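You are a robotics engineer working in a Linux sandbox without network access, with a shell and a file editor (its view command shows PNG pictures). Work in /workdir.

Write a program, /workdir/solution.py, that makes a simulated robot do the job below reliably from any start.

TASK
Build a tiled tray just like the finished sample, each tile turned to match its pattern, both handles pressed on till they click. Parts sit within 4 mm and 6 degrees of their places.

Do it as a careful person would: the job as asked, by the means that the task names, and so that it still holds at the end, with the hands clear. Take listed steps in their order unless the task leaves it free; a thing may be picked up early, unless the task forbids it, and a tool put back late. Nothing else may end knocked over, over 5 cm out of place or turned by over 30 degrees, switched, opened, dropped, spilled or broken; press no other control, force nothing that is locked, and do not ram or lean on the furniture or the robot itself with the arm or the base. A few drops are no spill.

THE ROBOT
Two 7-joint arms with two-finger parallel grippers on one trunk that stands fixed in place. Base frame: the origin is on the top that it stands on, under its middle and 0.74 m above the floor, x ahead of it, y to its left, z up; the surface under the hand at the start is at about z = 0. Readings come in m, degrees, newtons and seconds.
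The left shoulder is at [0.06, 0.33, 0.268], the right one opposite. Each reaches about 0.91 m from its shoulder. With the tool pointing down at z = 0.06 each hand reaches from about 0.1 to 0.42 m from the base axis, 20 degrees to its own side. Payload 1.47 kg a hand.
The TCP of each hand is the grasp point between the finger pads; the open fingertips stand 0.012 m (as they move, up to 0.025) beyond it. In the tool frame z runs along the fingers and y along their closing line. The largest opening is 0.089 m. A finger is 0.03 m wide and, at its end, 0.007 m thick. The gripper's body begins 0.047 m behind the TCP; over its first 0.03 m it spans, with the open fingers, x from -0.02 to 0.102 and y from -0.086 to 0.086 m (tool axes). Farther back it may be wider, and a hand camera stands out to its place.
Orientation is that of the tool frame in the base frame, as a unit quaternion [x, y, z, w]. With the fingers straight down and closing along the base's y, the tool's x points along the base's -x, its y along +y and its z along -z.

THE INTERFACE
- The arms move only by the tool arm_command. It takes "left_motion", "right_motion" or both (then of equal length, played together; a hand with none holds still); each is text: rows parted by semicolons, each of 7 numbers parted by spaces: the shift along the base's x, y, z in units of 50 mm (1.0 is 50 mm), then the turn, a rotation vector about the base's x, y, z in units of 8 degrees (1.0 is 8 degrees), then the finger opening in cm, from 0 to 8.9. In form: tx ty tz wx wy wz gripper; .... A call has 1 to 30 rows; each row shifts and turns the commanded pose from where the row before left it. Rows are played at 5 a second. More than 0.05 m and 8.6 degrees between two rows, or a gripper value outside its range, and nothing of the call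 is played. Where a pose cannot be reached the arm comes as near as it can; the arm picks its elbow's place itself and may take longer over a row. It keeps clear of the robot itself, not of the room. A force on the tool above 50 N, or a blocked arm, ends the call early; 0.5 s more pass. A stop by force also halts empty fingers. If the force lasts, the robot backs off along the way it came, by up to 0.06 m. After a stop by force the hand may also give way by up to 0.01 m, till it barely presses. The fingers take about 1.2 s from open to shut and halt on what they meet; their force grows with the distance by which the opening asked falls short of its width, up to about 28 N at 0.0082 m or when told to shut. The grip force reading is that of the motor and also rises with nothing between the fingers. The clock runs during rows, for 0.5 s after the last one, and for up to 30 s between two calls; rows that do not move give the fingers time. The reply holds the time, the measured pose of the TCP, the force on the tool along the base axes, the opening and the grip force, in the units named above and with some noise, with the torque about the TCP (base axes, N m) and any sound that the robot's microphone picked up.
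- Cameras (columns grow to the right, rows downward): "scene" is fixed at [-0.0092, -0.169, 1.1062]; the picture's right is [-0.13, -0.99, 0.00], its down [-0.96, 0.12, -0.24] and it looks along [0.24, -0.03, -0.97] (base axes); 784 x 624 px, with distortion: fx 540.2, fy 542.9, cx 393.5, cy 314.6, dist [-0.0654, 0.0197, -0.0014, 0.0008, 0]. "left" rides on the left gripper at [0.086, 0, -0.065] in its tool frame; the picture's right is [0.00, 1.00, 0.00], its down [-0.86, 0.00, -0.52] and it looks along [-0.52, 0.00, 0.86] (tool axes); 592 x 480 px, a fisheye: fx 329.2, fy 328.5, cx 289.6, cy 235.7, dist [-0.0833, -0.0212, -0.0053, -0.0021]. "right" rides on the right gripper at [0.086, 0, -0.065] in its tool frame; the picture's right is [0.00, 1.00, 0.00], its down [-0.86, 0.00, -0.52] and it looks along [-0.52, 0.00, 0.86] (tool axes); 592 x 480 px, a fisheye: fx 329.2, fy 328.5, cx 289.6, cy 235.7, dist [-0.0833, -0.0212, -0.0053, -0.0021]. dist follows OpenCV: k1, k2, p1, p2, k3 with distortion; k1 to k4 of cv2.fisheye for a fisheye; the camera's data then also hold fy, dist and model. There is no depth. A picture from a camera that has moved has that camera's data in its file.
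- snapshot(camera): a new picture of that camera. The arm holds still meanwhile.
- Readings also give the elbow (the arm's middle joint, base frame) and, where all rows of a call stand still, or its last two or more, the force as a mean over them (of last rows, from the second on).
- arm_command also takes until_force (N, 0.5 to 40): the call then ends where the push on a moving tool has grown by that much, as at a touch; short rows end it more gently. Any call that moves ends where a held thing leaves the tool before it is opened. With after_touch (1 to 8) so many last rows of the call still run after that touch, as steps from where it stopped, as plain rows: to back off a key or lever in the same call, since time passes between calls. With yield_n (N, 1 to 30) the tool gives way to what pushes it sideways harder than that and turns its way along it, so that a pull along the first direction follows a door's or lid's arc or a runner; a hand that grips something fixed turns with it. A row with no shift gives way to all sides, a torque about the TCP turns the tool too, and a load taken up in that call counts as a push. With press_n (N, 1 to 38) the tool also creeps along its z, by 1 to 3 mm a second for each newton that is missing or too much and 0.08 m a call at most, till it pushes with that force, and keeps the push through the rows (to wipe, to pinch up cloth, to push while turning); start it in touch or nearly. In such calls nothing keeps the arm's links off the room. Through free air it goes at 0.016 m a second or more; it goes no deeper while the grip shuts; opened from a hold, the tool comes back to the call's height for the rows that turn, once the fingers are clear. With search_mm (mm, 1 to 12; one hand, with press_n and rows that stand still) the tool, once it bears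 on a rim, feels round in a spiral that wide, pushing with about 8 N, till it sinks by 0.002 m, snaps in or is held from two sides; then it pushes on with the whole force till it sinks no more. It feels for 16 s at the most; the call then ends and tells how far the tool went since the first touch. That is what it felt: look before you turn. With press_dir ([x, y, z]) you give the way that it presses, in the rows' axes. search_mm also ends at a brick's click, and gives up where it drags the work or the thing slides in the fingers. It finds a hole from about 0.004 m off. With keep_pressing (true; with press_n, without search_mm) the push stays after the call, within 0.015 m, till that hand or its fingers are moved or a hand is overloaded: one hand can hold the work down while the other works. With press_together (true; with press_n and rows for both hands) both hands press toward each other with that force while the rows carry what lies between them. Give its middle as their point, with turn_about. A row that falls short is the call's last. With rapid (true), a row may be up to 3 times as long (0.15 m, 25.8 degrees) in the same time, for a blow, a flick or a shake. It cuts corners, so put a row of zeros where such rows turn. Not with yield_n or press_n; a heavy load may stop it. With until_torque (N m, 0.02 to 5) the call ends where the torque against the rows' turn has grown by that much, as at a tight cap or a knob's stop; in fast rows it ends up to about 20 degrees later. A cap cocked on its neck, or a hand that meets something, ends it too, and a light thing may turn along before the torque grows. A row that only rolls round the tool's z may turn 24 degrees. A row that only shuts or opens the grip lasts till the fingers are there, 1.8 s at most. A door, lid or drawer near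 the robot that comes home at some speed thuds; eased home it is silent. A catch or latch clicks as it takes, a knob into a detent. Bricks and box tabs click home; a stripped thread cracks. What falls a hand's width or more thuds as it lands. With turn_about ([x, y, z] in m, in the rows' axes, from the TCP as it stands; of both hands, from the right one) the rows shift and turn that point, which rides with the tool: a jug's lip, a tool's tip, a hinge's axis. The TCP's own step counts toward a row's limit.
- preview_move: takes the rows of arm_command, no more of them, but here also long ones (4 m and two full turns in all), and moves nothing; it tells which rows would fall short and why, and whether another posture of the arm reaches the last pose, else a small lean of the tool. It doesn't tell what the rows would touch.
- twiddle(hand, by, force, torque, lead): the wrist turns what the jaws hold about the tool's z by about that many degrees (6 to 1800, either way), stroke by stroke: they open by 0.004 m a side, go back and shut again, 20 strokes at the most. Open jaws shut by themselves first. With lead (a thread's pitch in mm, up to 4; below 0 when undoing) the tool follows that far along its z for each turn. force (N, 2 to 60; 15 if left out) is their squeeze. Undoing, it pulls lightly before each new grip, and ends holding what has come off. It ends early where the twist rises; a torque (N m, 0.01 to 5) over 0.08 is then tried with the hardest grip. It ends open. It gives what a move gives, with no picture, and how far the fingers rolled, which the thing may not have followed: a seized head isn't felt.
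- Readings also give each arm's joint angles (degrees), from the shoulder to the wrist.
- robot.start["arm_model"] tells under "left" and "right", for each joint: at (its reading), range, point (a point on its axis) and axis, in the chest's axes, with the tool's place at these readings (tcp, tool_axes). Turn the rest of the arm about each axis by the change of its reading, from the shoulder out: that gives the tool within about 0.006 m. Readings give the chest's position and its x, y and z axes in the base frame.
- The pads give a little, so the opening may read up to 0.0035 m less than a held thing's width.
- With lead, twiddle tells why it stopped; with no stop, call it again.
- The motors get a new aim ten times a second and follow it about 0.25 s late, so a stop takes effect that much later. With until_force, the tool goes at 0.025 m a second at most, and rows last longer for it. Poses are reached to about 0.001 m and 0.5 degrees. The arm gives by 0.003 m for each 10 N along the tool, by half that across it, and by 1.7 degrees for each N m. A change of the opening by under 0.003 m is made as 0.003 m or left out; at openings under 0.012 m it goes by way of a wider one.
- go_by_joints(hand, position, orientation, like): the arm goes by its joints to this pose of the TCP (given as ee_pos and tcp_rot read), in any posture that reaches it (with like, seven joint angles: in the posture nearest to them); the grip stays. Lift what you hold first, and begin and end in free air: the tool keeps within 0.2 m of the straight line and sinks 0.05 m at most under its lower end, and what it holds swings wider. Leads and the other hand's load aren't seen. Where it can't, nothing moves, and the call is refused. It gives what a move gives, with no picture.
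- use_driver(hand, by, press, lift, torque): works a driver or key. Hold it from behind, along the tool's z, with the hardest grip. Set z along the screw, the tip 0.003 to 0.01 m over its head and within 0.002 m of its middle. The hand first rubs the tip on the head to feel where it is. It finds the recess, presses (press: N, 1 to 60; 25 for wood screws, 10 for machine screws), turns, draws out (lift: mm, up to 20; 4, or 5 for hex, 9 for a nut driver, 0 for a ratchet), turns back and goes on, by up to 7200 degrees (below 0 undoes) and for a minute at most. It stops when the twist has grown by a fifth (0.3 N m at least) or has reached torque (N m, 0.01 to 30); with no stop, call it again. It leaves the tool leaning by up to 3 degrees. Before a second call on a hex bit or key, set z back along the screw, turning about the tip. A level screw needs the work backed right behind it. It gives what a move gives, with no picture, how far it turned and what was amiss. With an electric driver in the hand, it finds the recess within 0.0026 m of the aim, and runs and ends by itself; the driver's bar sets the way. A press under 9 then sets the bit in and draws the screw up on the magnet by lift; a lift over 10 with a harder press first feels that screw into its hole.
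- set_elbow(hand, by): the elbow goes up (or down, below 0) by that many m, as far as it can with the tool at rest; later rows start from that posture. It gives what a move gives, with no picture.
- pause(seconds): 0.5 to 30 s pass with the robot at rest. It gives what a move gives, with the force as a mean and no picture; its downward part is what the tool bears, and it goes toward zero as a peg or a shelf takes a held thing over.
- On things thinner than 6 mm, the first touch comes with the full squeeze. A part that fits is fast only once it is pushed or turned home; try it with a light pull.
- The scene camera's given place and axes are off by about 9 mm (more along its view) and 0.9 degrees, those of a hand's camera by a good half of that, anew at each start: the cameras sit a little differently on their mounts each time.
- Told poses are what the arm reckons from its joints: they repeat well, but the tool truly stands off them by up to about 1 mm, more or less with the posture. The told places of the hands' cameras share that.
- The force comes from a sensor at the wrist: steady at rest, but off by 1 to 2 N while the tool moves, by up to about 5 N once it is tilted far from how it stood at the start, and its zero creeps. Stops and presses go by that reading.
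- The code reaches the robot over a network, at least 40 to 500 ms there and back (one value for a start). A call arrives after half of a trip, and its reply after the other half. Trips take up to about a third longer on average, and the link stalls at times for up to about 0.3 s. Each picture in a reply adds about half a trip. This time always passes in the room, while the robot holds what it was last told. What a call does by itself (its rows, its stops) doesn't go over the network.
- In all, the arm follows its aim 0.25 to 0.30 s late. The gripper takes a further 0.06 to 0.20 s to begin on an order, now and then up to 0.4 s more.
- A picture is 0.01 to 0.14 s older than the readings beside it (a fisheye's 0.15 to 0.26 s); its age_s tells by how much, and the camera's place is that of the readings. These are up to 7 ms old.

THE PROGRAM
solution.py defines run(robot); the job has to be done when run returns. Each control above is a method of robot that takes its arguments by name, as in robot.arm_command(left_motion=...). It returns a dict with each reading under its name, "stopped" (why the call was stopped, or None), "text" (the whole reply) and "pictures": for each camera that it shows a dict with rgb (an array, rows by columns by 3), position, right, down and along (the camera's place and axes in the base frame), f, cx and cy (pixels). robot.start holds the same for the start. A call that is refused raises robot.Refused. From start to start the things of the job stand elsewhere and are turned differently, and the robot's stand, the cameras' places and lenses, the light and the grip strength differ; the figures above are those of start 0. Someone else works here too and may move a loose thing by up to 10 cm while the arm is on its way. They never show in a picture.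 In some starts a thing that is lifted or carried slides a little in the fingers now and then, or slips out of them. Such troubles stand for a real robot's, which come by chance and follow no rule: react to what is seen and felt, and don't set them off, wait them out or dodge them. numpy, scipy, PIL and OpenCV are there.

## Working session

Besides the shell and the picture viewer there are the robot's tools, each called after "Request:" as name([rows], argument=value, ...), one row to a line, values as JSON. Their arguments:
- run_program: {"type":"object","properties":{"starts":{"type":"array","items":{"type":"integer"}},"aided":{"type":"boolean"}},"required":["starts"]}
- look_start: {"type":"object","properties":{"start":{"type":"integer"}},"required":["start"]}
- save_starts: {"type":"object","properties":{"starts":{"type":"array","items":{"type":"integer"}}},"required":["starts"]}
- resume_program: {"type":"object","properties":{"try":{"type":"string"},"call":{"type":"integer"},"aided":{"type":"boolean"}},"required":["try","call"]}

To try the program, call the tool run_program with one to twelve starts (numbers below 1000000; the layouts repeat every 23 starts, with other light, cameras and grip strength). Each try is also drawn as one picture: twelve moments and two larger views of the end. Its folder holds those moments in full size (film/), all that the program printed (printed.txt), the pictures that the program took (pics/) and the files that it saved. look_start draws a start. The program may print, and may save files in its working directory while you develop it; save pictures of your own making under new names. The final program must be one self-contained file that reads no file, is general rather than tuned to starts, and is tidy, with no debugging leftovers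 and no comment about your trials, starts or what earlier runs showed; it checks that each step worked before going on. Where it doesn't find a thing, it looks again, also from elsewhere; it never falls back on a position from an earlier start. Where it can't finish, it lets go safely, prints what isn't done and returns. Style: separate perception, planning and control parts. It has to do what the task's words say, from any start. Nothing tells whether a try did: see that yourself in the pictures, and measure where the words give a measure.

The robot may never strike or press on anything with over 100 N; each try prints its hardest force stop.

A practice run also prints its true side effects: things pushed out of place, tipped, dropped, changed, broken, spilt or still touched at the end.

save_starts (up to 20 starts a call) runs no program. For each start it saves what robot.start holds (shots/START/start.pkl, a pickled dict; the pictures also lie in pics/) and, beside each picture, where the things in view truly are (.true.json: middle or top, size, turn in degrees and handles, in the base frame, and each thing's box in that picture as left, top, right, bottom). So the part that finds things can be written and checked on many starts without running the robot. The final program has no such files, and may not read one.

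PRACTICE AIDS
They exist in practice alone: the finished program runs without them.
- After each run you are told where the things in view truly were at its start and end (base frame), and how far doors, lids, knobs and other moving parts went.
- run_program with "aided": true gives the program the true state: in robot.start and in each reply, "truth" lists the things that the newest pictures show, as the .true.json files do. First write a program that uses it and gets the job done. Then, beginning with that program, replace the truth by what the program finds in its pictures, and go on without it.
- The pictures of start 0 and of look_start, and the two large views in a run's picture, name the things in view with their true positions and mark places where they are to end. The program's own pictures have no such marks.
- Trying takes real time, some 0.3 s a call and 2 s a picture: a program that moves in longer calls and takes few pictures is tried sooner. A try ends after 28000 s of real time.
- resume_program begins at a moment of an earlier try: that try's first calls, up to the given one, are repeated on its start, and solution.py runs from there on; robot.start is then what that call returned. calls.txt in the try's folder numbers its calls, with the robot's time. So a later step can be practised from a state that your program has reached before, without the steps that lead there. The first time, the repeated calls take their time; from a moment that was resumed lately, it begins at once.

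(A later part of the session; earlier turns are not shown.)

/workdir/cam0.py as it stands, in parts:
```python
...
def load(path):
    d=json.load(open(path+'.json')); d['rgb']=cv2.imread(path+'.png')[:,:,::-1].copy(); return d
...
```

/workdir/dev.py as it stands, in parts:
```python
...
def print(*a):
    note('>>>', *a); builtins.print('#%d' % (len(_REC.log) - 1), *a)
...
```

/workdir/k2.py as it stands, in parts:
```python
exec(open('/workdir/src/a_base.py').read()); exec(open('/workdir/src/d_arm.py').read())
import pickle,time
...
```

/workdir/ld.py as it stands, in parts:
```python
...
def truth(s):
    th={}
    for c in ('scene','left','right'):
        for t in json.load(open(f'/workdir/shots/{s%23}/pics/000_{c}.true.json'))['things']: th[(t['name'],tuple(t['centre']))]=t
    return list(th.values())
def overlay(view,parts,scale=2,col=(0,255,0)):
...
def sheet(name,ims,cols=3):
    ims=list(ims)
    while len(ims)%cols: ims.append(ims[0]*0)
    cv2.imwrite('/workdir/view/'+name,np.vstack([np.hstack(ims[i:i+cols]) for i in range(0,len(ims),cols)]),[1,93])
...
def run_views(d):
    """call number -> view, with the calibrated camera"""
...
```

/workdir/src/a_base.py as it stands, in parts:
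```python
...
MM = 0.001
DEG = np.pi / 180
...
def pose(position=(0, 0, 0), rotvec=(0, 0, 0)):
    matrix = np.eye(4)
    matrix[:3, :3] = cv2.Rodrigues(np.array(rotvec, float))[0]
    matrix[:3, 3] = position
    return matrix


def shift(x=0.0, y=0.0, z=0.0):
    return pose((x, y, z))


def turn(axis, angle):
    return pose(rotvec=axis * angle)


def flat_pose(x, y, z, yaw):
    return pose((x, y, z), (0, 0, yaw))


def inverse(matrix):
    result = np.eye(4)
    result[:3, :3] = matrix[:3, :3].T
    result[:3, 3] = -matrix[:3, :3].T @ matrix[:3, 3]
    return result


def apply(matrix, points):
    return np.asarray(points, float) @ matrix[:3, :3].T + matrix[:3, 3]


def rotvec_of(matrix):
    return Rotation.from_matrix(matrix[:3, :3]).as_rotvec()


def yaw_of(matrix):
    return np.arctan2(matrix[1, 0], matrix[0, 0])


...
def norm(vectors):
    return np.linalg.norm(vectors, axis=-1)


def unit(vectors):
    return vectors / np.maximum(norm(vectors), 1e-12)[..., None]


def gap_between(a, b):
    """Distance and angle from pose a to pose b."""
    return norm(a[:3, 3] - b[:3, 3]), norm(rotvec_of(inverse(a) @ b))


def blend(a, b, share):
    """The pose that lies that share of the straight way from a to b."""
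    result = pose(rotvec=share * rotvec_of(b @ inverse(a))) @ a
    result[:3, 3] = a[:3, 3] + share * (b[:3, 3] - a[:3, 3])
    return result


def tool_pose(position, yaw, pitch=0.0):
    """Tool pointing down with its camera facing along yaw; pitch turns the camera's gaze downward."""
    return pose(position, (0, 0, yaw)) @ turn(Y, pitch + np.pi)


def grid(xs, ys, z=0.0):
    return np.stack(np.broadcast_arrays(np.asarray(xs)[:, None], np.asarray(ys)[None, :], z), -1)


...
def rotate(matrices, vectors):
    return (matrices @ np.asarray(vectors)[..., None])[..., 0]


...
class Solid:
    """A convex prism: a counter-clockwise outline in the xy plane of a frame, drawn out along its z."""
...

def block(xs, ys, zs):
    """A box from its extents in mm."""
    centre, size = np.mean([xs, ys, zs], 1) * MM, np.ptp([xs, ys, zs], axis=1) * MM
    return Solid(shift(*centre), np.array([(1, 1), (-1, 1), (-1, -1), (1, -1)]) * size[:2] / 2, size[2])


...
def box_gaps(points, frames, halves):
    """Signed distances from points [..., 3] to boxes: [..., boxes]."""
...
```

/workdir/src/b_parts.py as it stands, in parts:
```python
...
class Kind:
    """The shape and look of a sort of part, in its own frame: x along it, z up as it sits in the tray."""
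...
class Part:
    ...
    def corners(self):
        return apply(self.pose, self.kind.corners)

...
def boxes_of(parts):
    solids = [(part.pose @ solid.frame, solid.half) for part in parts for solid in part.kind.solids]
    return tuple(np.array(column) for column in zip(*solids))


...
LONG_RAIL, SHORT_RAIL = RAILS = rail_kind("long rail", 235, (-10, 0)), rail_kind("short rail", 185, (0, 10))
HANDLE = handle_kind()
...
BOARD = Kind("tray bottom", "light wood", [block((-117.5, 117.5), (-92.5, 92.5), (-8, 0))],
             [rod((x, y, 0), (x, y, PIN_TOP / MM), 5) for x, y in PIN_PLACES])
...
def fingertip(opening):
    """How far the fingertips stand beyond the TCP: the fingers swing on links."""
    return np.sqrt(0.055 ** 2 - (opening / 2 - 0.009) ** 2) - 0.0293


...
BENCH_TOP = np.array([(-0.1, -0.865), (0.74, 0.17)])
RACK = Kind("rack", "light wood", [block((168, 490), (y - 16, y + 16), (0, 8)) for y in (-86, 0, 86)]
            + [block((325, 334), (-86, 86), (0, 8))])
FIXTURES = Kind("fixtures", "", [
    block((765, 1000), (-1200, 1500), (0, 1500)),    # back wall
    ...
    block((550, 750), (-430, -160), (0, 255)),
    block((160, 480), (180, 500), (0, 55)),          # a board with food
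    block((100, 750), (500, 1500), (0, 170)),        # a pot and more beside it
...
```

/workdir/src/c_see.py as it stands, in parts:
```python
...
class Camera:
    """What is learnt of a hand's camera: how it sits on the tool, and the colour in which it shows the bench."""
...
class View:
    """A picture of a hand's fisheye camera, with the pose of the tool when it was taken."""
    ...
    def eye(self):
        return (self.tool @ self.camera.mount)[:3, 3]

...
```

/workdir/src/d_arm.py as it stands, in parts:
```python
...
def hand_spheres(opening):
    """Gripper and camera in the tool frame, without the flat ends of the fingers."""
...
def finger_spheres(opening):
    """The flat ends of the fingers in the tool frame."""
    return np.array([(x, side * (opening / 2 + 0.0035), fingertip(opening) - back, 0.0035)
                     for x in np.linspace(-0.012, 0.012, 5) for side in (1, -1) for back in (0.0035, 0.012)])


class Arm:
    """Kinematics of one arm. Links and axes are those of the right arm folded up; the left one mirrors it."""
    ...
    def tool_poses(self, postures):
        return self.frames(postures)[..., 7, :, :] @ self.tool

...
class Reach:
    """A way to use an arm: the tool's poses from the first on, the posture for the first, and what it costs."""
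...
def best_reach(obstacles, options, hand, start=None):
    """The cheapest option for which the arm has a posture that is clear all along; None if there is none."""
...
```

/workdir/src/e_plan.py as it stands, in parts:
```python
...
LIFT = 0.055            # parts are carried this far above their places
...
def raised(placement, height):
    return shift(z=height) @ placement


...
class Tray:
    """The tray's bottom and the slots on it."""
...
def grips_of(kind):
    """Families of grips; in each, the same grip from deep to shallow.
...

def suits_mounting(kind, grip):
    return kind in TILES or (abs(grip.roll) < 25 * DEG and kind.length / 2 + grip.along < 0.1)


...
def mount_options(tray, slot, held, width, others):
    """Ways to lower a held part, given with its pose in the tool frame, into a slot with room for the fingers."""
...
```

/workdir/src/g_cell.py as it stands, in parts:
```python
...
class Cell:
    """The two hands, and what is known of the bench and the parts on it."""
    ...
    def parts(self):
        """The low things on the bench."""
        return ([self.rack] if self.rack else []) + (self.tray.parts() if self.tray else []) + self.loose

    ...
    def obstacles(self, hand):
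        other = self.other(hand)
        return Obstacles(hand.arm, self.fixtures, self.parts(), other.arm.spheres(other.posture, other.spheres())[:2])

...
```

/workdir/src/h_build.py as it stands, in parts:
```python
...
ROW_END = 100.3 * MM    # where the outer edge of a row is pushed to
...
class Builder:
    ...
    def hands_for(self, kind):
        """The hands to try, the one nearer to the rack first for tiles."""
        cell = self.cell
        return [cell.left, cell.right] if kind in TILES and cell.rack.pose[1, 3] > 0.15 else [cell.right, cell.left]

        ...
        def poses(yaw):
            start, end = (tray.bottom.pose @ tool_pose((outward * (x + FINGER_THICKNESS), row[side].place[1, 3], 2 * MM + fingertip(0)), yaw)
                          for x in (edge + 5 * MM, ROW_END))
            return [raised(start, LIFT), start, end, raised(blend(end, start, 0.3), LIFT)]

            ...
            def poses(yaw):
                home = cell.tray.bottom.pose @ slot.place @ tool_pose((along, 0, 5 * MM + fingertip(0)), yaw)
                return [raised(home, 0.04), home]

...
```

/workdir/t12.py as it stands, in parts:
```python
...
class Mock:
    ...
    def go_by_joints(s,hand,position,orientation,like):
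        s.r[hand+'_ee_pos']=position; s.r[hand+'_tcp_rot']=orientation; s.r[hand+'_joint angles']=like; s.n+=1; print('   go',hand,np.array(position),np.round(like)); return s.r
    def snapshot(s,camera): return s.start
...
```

View /workdir/view/a.jpg

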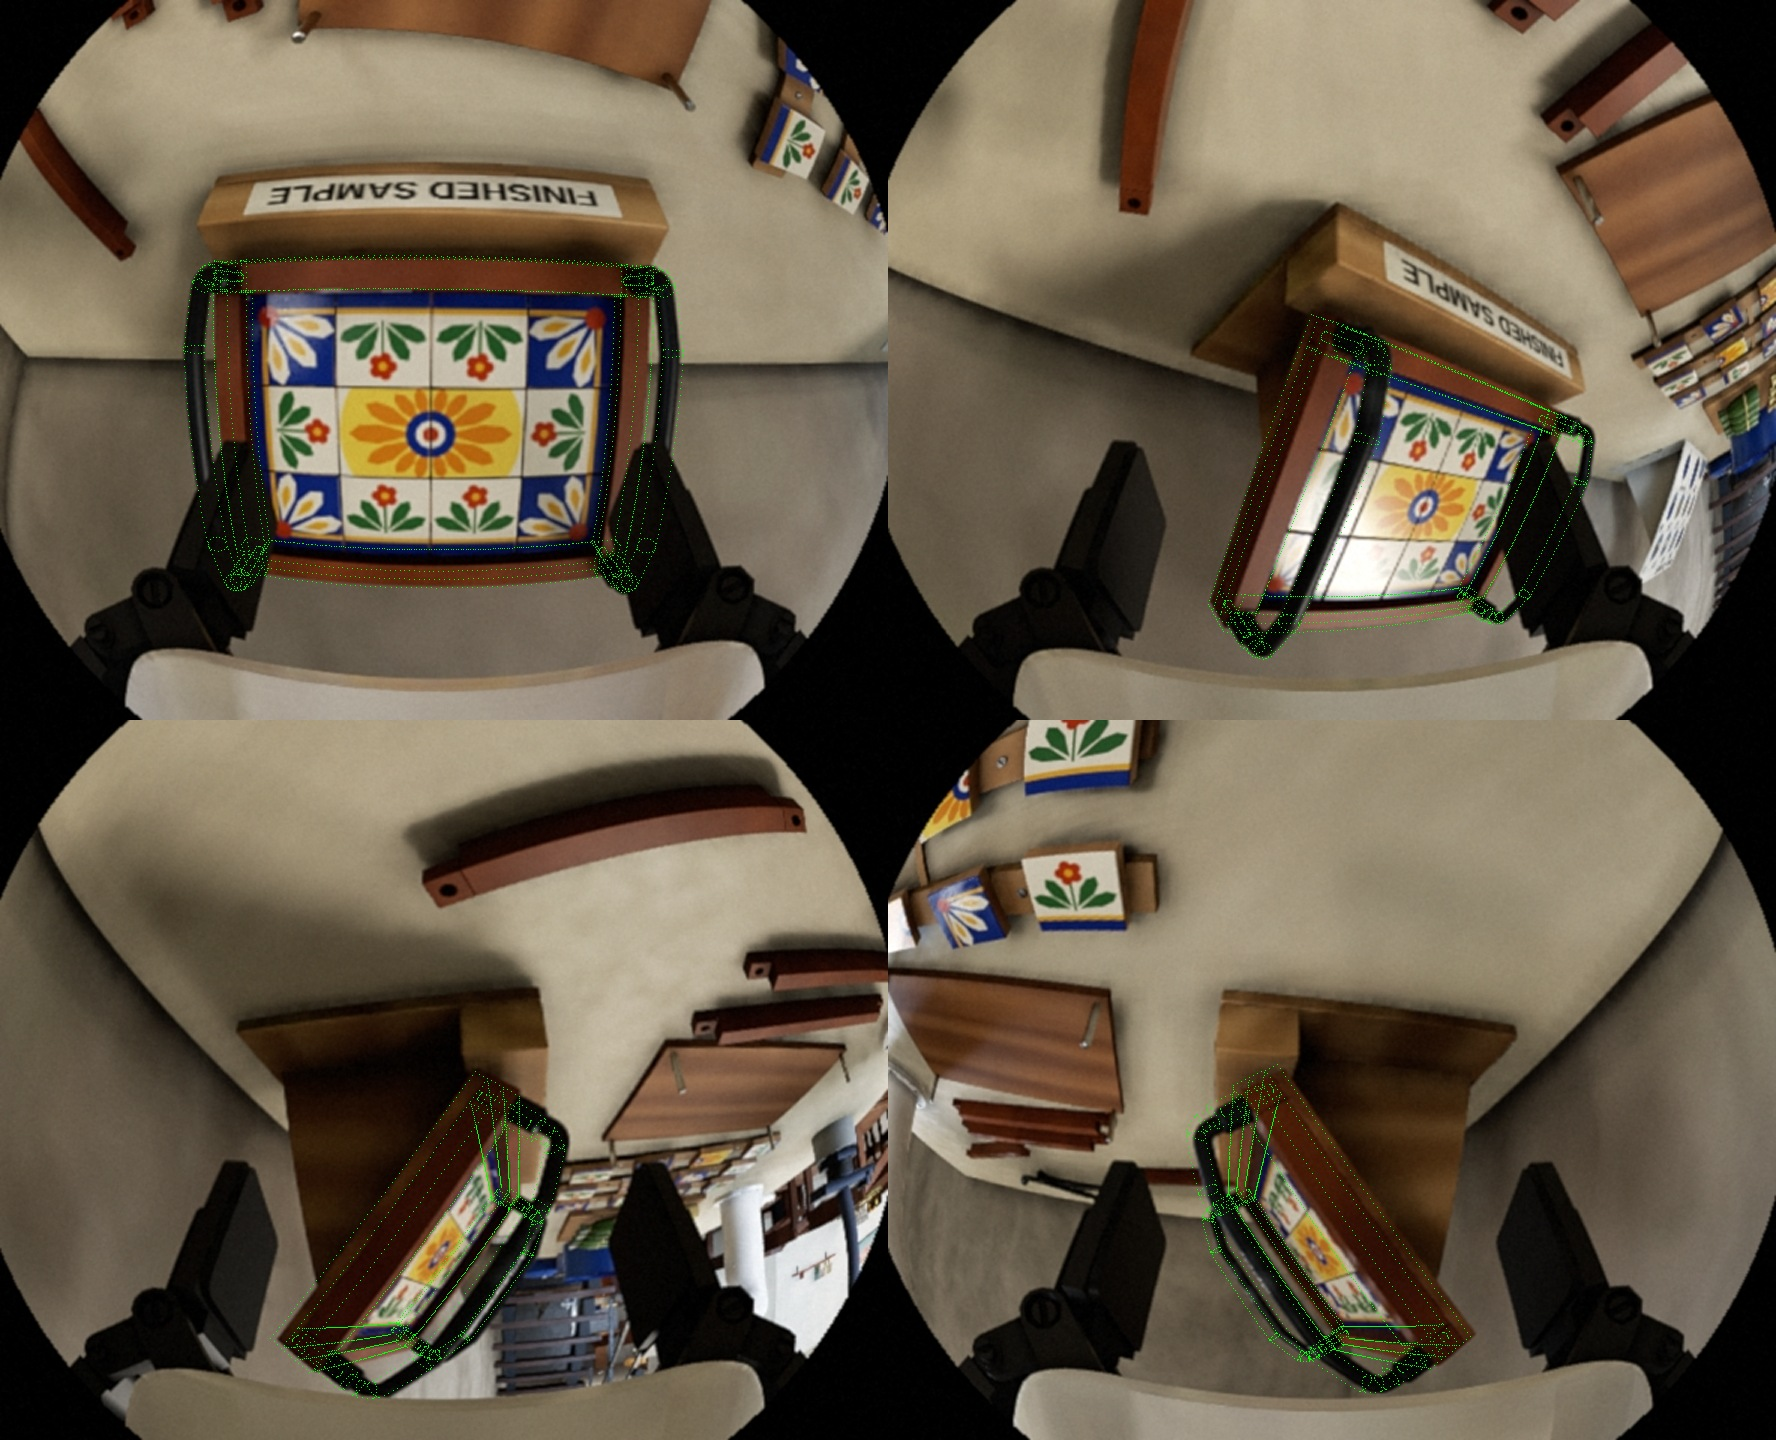

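```bash
cd /workdir && python - <<'E'
p='src/a_base.py'; s=open(p).read()
s=s.replace('''def block(xs, ys, zs):
    """A box from its extents in mm."""''','''def block(xs, ys, zs, frame=np.eye(4)):
    """A box from its extents in mm."""''').replace("return Solid(shift(*centre), np.array([(1, 1)","return Solid(frame @ shift(*centre), np.array([(1, 1)")
open(p,'w').write(s)
p='src/b_parts.py'; s=open(p).read()
old=s[s.index('FIXTURES = Kind'):s.index("    block((160, 480), (180, 500)")]
new='''SAMPLE = shift(0.606, -0.295, 0.1225) @ turn(Y, -55 * DEG) @ turn(Z, 90 * DEG)
FIXTURES = Kind("fixtures", "", [
    block((765, 1000), (-1200, 1500), (0, 1500)),    # back wall
    block((-600, 1000), (-1200, -890), (0, 1500)),   # side wall
    block((518, 690), (-432, -158), (0, 44)),        # the sample's stand
    block((-119, 119), (-94, 94), (-60, 21), SAMPLE),
    *(block((x - 8, x + 8), (-half, half), (20, top), SAMPLE) for x in (109.5, -109.5) for half, top in ((92, 54), (60, 66))),
'''
s=s.replace(old,new); open(p,'w').write(s)
E
cat > t24.py <<'E'
exec(open('/workdir/ld.py').read())
vs=list(run_views('runs/007_start14').values())[-6:]; ry=.048
sheet('a.jpg',[overlay(v,[Part(FIXTURES,shift(y=ry))],1) for v in (vs[0],vs[1],vs[3],vs[4],vs[5],vs[2])],3)
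E
python t24.py
cat > t25.py <<'E'
exec(open('/workdir/ld.py').read())
class R: pass
def setup(s):
    r=R(); r.start=pickle.load(open(f'shots/{s}/start.pkl','rb')); c=Cell(r); T=truth(s)
    ry=np.median([t['centre'][1] for t in T if 'tile' in t['name']]); ry=round(ry*20)/20-.002
    c.fixtures,c.rack,c.area=[Part(FIXTURES,shift(y=ry))],Part(RACK,shift(y=ry)),BENCH_TOP+(0,ry)
    b=[t for t in T if t['name']=='tray bottom'][0]
    c.tray=Tray(Part(BOARD,flat_pose(*b['centre'][:2],.008,b['yaw']*DEG if 'yaw' in b else b['turn']*DEG)))
    for h,q in ((c.left,[-66,-36,-3,137,-2,79,-88]),(c.right,[-69,-36,-1,137,0,79,90])): h.readings[h.side+'_joint angles']=q
    return c,ry
def check(c,b):
    out=''; tray=c.tray
    for slot in tray.slots:
        hand=b.hands_for(slot.kind)[0]; n=0
        for fam in grips_of(slot.kind):
            for g in fam:
                if not suits_mounting(slot.kind,g) or (slot.kind not in TILES and g.cost>1): continue
                o=mount_options(tray,slot,Part(slot.kind,inverse(g.pose)),g.width,c.parts())
                if o:
                    n+=bool(best_reach(c.obstacles(hand),o,hand_spheres(g.width+.006))); break
        out+='%d'%min(n,9) if n else '-'
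        slot.part=Part(slot.kind,tray.bottom.pose@slot.start)
        if slot is tray.tiles[-1]:
            out+=' P'
            for row in tray.rows:
                for side in (0,-1):
                    o=[]; w=np.sign(row[side].place[0,3])
                    for yaw in (np.pi/2,-np.pi/2):
                        a,e=(tray.bottom.pose@tool_pose((w*(x+.007),row[side].place[1,3],.002+fingertip(0)),yaw) for x in (.126,ROW_END))
                        o.append(Reach([raised(a,LIFT),a,e]))
                    out+='+' if best_reach(c.obstacles(c.right),o,hand_spheres(0)) else '-'
            for sl in tray.tiles: sl.part.pose=tray.bottom.pose@sl.place
        if slot in (tray.long_rails[-1],tray.tiles[-1],tray.short_rails[-1]): out+=' '
    return out
if __name__=='__main__':
  for s in map(int,sys.argv[1:]):
    c,ry=setup(s); b=Builder(c); t=time.time(); B=c.tray.bottom; C=B.corners()
    print('%2d ry %5.2f'%(s,ry),B.pose[:2,3],'%4.0f'%(yaw_of(B.pose)/DEG),'xmax %.3f'%C[:,0].max(),'rR %.3f'%box_gaps(np.array([[.06,-.33,0]]),*boxes_of([B])).min(),check(c,b),'%.0fs'%(time.time()-t),flush=True)
E
python -c "
import json;print(json.load(open('shots/0/pics/000_scene.true.json'))['things'][0])"; (python t25.py $(seq 0 11) > o1.txt &  python t25.py $(seq 12 22) > o2.txt; wait); cat o1.txt o2.txt
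```

```text
{'name': 'tray bottom', 'centre': [0.368, -0.434, 0.02], 'size': [0.235, 0.185, 0.039], 'yaw': 91.0, 'tilt': 0, 'foot_top_z': [0.0, 0.039], 'box': [429, 198, 553, 299]}
 0 ry -0.05 [ 0.37 -0.43]   91 xmax 0.463 rR 0.214 44 222221222222 P++++++ 44 99 2s
 1 ry  0.25 [ 0.35 -0.09] -154 xmax 0.501 rR 0.254 44 -22222222222 P-+++++ 44 99 2s
 2 ry  0.25 [ 0.35 -0.06] -162 xmax 0.495 rR 0.256 44 -22222222222 P-+-+++ 44 99 2s
 3 ry  0.25 [ 0.25 -0.04] -101 xmax 0.361 rR 0.209 44 222222222222 P++++++ 44 99 2s
 4 ry  0.30 [ 0.31 -0.03] -160 xmax 0.453 rR 0.245 44 222222222222 P++++++ 44 99 2s
 5 ry  0.05 [ 0.35 -0.25]    4 xmax 0.476 rR 0.179 44 222222222222 P+++-++ 44 99 2s
 6 ry -0.05 [ 0.27 -0.34]  -78 xmax 0.380 rR 0.106 44 222211222222 P++++++ 44 99 2s
 7 ry  0.35 [0.28 0.06] -142 xmax 0.428 rR 0.303 44 222222222222 P+++-++ 44 99 2s
 8 ry  0.25 [ 0.33 -0.06]  166 xmax 0.461 rR 0.249 44 222222222222 P++++++ 44 99 2s
 9 ry  0.25 [ 0.32 -0.03] -108 xmax 0.444 rR 0.258 44 222222222222 P++++++ 44 99 2s
10 ry -0.15 [ 0.37 -0.49] -137 xmax 0.519 rR 0.237 44 -22222222222 P-+++++ 44 99 2s
11 ry  0.35 [0.38 0.04]  -17 xmax 0.515 rR 0.366 44 222-222-222- P+-+-+- 24 99 2s
12 ry  0.25 [ 0.3  -0.05] -141 xmax 0.447 rR 0.244 44 222222222222 P++++++ 44 99 2s
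13 ry  0.05 [ 0.3  -0.24]  157 xmax 0.441 rR 0.104 44 222222222222 P++++++ 44 99 2s
14 ry  0.05 [ 0.32 -0.2 ]   -7 xmax 0.449 rR 0.141 44 222222222222 P++++++ 44 99 2s
15 ry  0.25 [ 0.28 -0.03]  150 xmax 0.424 rR 0.274 44 222222222222 P+-++++ 44 99 2s
16 ry  0.25 [ 0.33 -0.01]   -7 xmax 0.456 rR 0.276 44 222222222222 P++++++ 44 99 2s
17 ry  0.05 [ 0.31 -0.2 ]  172 xmax 0.439 rR 0.132 44 222222222222 P++++++ 44 99 2s
18 ry -0.05 [ 0.27 -0.29] -178 xmax 0.393 rR 0.096 44 222-2222222- P+-+++- -4 89 2s
19 ry  0.25 [ 0.29 -0.08]   79 xmax 0.408 rR 0.193 44 222222222222 P++++++ 44 99 2s
20 ry -0.15 [ 0.42 -0.41]  -84 xmax 0.520 rR 0.254 -4 211-22222122 P+-++++ 44 99 2s
21 ry  0.35 [0.25 0.08]   31 xmax 0.399 rR 0.302 44 222222222222 P-+++-+ 44 99 2s
22 ry -0.05 [ 0.31 -0.34]  -92 xmax 0.407 rR 0.158 44 222222222222 P++++++ 44 99 2s
```

```bash
cd /workdir && cat > src/f_hand.py <<'E'
# ======================================================================================
# Control: one hand
# ======================================================================================

WIDE_OPEN = 0.089


class Trouble(Exception):
    """A step did not work out."""


class Hand:
    """An arm with its gripper and camera."""

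    def __init__(self, robot, side, readings):
        self.robot, self.side, self.readings = robot, side, readings
        self.arm = Arm(side, robot.start["arm_model"][side])
        self.camera = Camera()
        self.aim, self.opening = self.tool, WIDE_OPEN   # what the robot was last told
        self.held, self.held_width = None, 0.0          # a Part, with its pose in the tool frame
        self.heard = ""

    def reading(self, name):
        return np.array(self.readings[f"{self.side}_{name}"], float)

    @property
    def tool(self):
        return pose(self.reading("ee_pos"), Rotation.from_quat(self.reading("tcp_rot")).as_rotvec())

    @property
    def posture(self):
        return self.reading("joint angles") * DEG

    @property
    def width(self):
        return float(self.reading("gripper_width"))

    def grips(self, width):
        return -5 * MM < self.width - width < 2 * MM

    def spheres(self):
        held = [part_spheres(self.held)] if self.held else []
        return np.vstack([hand_spheres(self.width), finger_spheres(self.width)] + held)

    def _take_in(self, reply, aims):
        """Notes a reply, and how far along its aims the tool got. Gives the reason if it was stopped."""
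        self.readings.update(reply)
        self.heard += reply["text"]
        self.aim = aims[-1]
        if "is now the measured one" in reply["text"]:
            self.aim = self.tool
        elif reply["stopped"]:
            passed = [blend(a, b, share) for a, b in zip(aims, aims[1:]) for share in np.linspace(0, 1, 21)]
            self.aim = min(passed, key=lambda aim: norm(aim[:3, 3] - self.reading("ee_pos")))
        if self.held and not self.grips(self.held_width):
            lost, self.held = self.held, None
            raise Trouble(f"a {lost.kind.name} is not in the {self.side} hand")
        return reply["stopped"]

    def view_of(self, picture):
        return View(picture, self.camera, self.reading("ee_pos"), self.width)

    def look(self):
        return self.view_of(self.robot.snapshot(camera=self.side)["pictures"][self.side])

    def go(self, posture):
        """Goes straight in the joints to a posture. Tells whether the robot took the order."""
        goal = self.arm.tool_poses(posture)
        try:
            reply = self.robot.go_by_joints(hand=self.side, position=goal[:3, 3].tolist(), like=(posture / DEG).tolist(),
                                            orientation=Rotation.from_matrix(goal[:3, :3]).as_quat().tolist())
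        except self.robot.Refused:
            return False
        if self._take_in(reply, [self.aim, goal]) or gap_between(self.tool, goal)[0] > 0.01:
            self.aim = self.tool
            raise Trouble(f"the {self.side} arm was stopped on its way: {reply['stopped']}")
        return True

    def play(self, goals, step, **options):
        """Takes the tool straight from pose to pose in rows of a step's length. Gives the reason if it was stopped."""
        aims = [self.aim]
        for start, goal in zip([self.aim, *goals], goals):
            distance, angle = gap_between(start, goal)
            count = int(max(distance / step, angle / (350 * DEG * step))) + 1
            aims += [blend(start, goal, (row + 1) / count) for row in range(count)]
        for first in range(0, len(aims) - 1, 30):
            some = aims[first:first + 31]
            rows = [np.r_[(b - a)[:3, 3] / 0.05, rotvec_of(b @ inverse(a)) / (8 * DEG), self.opening * 100]
                    for a, b in zip(some, some[1:])]
            motion = ";".join(" ".join(f"{value:.5f}" for value in row) for row in rows)
            stopped = self._take_in(self.robot.arm_command(**{f"{self.side}_motion": motion}, **options), some)
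            if stopped:
                return stopped
        return None

    def move(self, *goals, step=0.02):
        """Moves through free air."""
        if self.play(goals, step) or gap_between(self.tool, goals[-1])[0] > 3 * MM:
            raise Trouble(f"the {self.side} hand does not get to where it should")

    def rise(self, height):
        self.play([raised(self.aim, min(height, 0.012)), raised(self.aim, height)], 0.02)

    def feel(self, goal, step, force):
        """Moves till the goal or till a touch. Gives the distance that is left."""
        way = unit((goal - self.aim)[:3, 3])
        self.play([goal], step, until_force=force)
        return (goal - self.tool)[:3, 3] @ way

    def open_to(self, opening):
        if abs(opening - self.opening) > MM:
            self.opening = opening
            self.play([self.aim], 0.02)

    def grasp(self, part, width):
        """Shuts on a part that lies between the fingers, which centres it and turns it square to them."""
        self.held, self.held_width = squared(Part(part.kind, inverse(self.tool) @ part.pose)), width
        self.open_to(max(width - 0.01, 0))

    def release(self, slack):
        """Opens a little. Gives the part as it was last held."""
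        part, self.held = Part(self.held.kind, self.tool @ self.held.pose), None
        self.open_to(self.held_width + slack)
        return part


E
python - <<'E'
p='/workdir/src/e_plan.py'; s=open(p).read()
s=s.replace('''def suits_mounting(''','''def squared(held):
    """A part in the tool frame as the shut fingers leave it: midway between them and square to them."""
    axes = held.pose[:3, :3].T
    side = unit(Y - axes[0] * axes[0, 1]) if held.kind is HANDLE else axes[abs(axes[:, 1]).argmax()]
    placement = pose(rotvec=np.cross(side * np.sign(side[1]), Y)) @ held.pose
    placement[:3, 3] = held.pose[:3, 3] * (1, 0, 1)
    return Part(held.kind, placement)


def part_spheres(part):
    """Small spheres along a part's edges, for checking the way on which it is carried."""
    points = [apply(part.pose @ solid.frame, np.array(list(itertools.product(
        *(np.linspace(-half, half, int(half / 0.025) + 2) if half > 0.0075 else [0] for half in solid.half)))))
        for solid in part.kind.solids]
    return np.c_[np.vstack(points), np.full(sum(map(len, points)), 0.005)]


def suits_mounting(''')
s=s.rstrip()+'''


WORKING_POINTS = grid((-0.135, -0.07, 0, 0.07, 0.135), (-0.085, -0.04, 0.04, 0.085)).reshape(-1, 3)
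TRAY_COVER = grid(np.linspace(-0.1175, 0.1175, 13), np.linspace(-0.0925, 0.0925, 11)).reshape(-1, 3)


def cramping(points, fixtures):
    """By how much the hand lacks room when it works at some points, for each leading index."""
    points = points * (1, 1, 0)
    lacks = [0.065 - box_gaps(points + 0.09 * Z, *boxes_of(fixtures)).min(-1), 0.2 - norm(points)]
    lacks += [0.165 - norm(points - (0.06, y, 0)) for y in (0.33, -0.33)]
    return np.maximum(np.max(lacks, axis=(0, -1)), 0)


def in_the_way(placements, part, margin):
    """Whether a part is within a margin of the tray's bottom at any of some poses."""
    points = np.vstack([apply(placement, TRAY_COVER) for placement in placements])
    heights = part.corners()[:, 2]
    return min(box_gaps(points * (1, 1, 0) + height * Z, *boxes_of([part])).min()
               for height in np.linspace(heights.min(), heights.max(), 4)) < margin


def roomier_place(bottom, fixtures, rack, loose, wanted_room):
    """A pose nearby to slide the tray's bottom to and the loose parts in its way; None if it would not be worth it."""
    steps = np.array(list(itertools.product(*[np.arange(-8, 9) * 0.01] * 2, np.arange(-30, 31, 5) * DEG)))
    goals = np.array([shift(x, y) @ bottom.pose @ turn(Z, yaw) for x, y, yaw in steps])
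    lacks = cramping(rotate(goals[:, None, :3, :3], WORKING_POINTS) + goals[:, None, :3, 3], fixtures)
    costs = 10 * lacks + norm(steps[:, :2]) + 0.12 * abs(steps[:, 2])
    best, least = None, costs[len(costs) // 2] - 0.03
    for index in np.argsort(costs):
        if costs[index] >= least:
            break
        way = [blend(bottom.pose, goals[index], share) for share in (0.35, 0.7, 1)]
        if not in_the_way(way, rack, 0.006) and not in_the_way(way[-1:], rack, 0.025):
            blockers = [part for part in loose if in_the_way(way, part, 0.008)]
            if costs[index] + 0.04 * len(blockers) < least:
                best, least = (goals[index], blockers), costs[index] + 0.04 * len(blockers)
    return best


'''
s=s.replace(", loose, wanted_room)",", loose)")
open(p,'w').write(s)
E
cat > t26.py <<'E'
exec(open('/workdir/t25.py').read().split("if __name__")[0])
for s in map(int,sys.argv[1:]):
    c,ry=setup(s); b=Builder(c); t=time.time(); B=c.tray.bottom
    loose=[Part(LONG_RAIL if 'long' in t['name'] else SHORT_RAIL,flat_pose(*t['centre'],t['yaw']*DEG)) for t in truth(s) if 'rail' in t['name']]
    l0=cramping(apply(B.pose,WORKING_POINTS),c.fixtures); r=roomier_place(B,c.fixtures,c.rack,loose); t=time.time()-t
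    d=''
    if r: d='%s %.0f blockers %d'%((r[0]-B.pose)[:2,3]*1000,yaw_of(inverse(B.pose)@r[0])/DEG,len(r[1])); B.pose=r[0]
    print('%2d'%s,'lack %.0f -> %.0f'%(l0*1000,1000*cramping(apply(B.pose,WORKING_POINTS),c.fixtures)),check(c,b),d,'%.1fs'%t,flush=True)
E
(python t26.py $(seq 0 11) > o1.txt &  python t26.py $(seq 12 22) > o2.txt; wait); cat o1.txt o2.txt
```

```text
 0 lack 6 -> 0 44 222221222222 P++++++ 44 99 [-10.   0.] -0 blockers 0 0.2s
 1 lack 29 -> 1 44 222222222222 P++++++ 44 99 [-40. -10.] 15 blockers 0 0.2s
 2 lack 26 -> 2 44 222222222222 P++++++ 44 99 [-30.   0.] -30 blockers 0 0.2s
 3 lack 34 -> 0 44 222222222222 P++++++ 44 99 [40.  0.] 0 blockers 0 0.2s
 4 lack 45 -> 7 44 222222222222 P++++++ 44 99 [20. 40.] -10 blockers 0 0.2s
 5 lack 37 -> 8 44 222222222222 P++++++ 44 99 [-20.  40.] 10 blockers 0 0.2s
 6 lack 49 -> 0 44 222222222222 P++++++ 44 99 [50. 10.] 0 blockers 0 0.2s
 7 lack 74 -> 4 44 222222222222 P++++++ 44 99 [40. 30.] -20 blockers 0 0.2s
 8 lack 6 -> 6 44 222222222222 P++++++ 44 99  0.2s
 9 lack 0 -> 0 44 222222222222 P++++++ 44 99  0.2s
10 lack 40 -> 0 44 222222222222 P++++++ 44 99 [-60.   0.] 0 blockers 0 0.1s
11 lack 42 -> 3 44 222222222222 P++++++ 44 99 [-50.  20.] 25 blockers 0 0.1s
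12 lack 46 -> 0 44 222222222222 P++++++ 44 99 [10.  0.] 20 blockers 0 0.2s
13 lack 64 -> 0 44 222222222222 P++++++ 44 99 [10. 10.] -25 blockers 0 0.2s
14 lack 35 -> 8 44 222222222222 P++++++ 44 99 [10.  0.] 20 blockers 0 0.2s
15 lack 78 -> 2 44 222222222222 P++++++ 44 99 [ 50. -30.] 20 blockers 0 0.1s
16 lack 26 -> 4 44 222222222222 P++++++ 44 99 [  0. -40.] -5 blockers 0 0.2s
17 lack 43 -> 8 44 222222222222 P++++++ 44 99 [20.  0.] 20 blockers 0 0.2s
18 lack 86 -> 21 44 222222222222 P++-+++ 44 99 [60.  0.] 5 blockers 0 0.1s
19 lack 0 -> 0 44 222222222222 P++++++ 44 99  0.1s
20 lack 49 -> 0 44 222222222222 P++++++ 44 99 [-70.   0.] -0 blockers 1 0.3s
21 lack 77 -> 1 44 222222222222 P++++++ 44 99 [70. 10.] -15 blockers 0 0.1s
22 lack 0 -> 0 44 222222222222 P++++++ 44 99  0.1s
```

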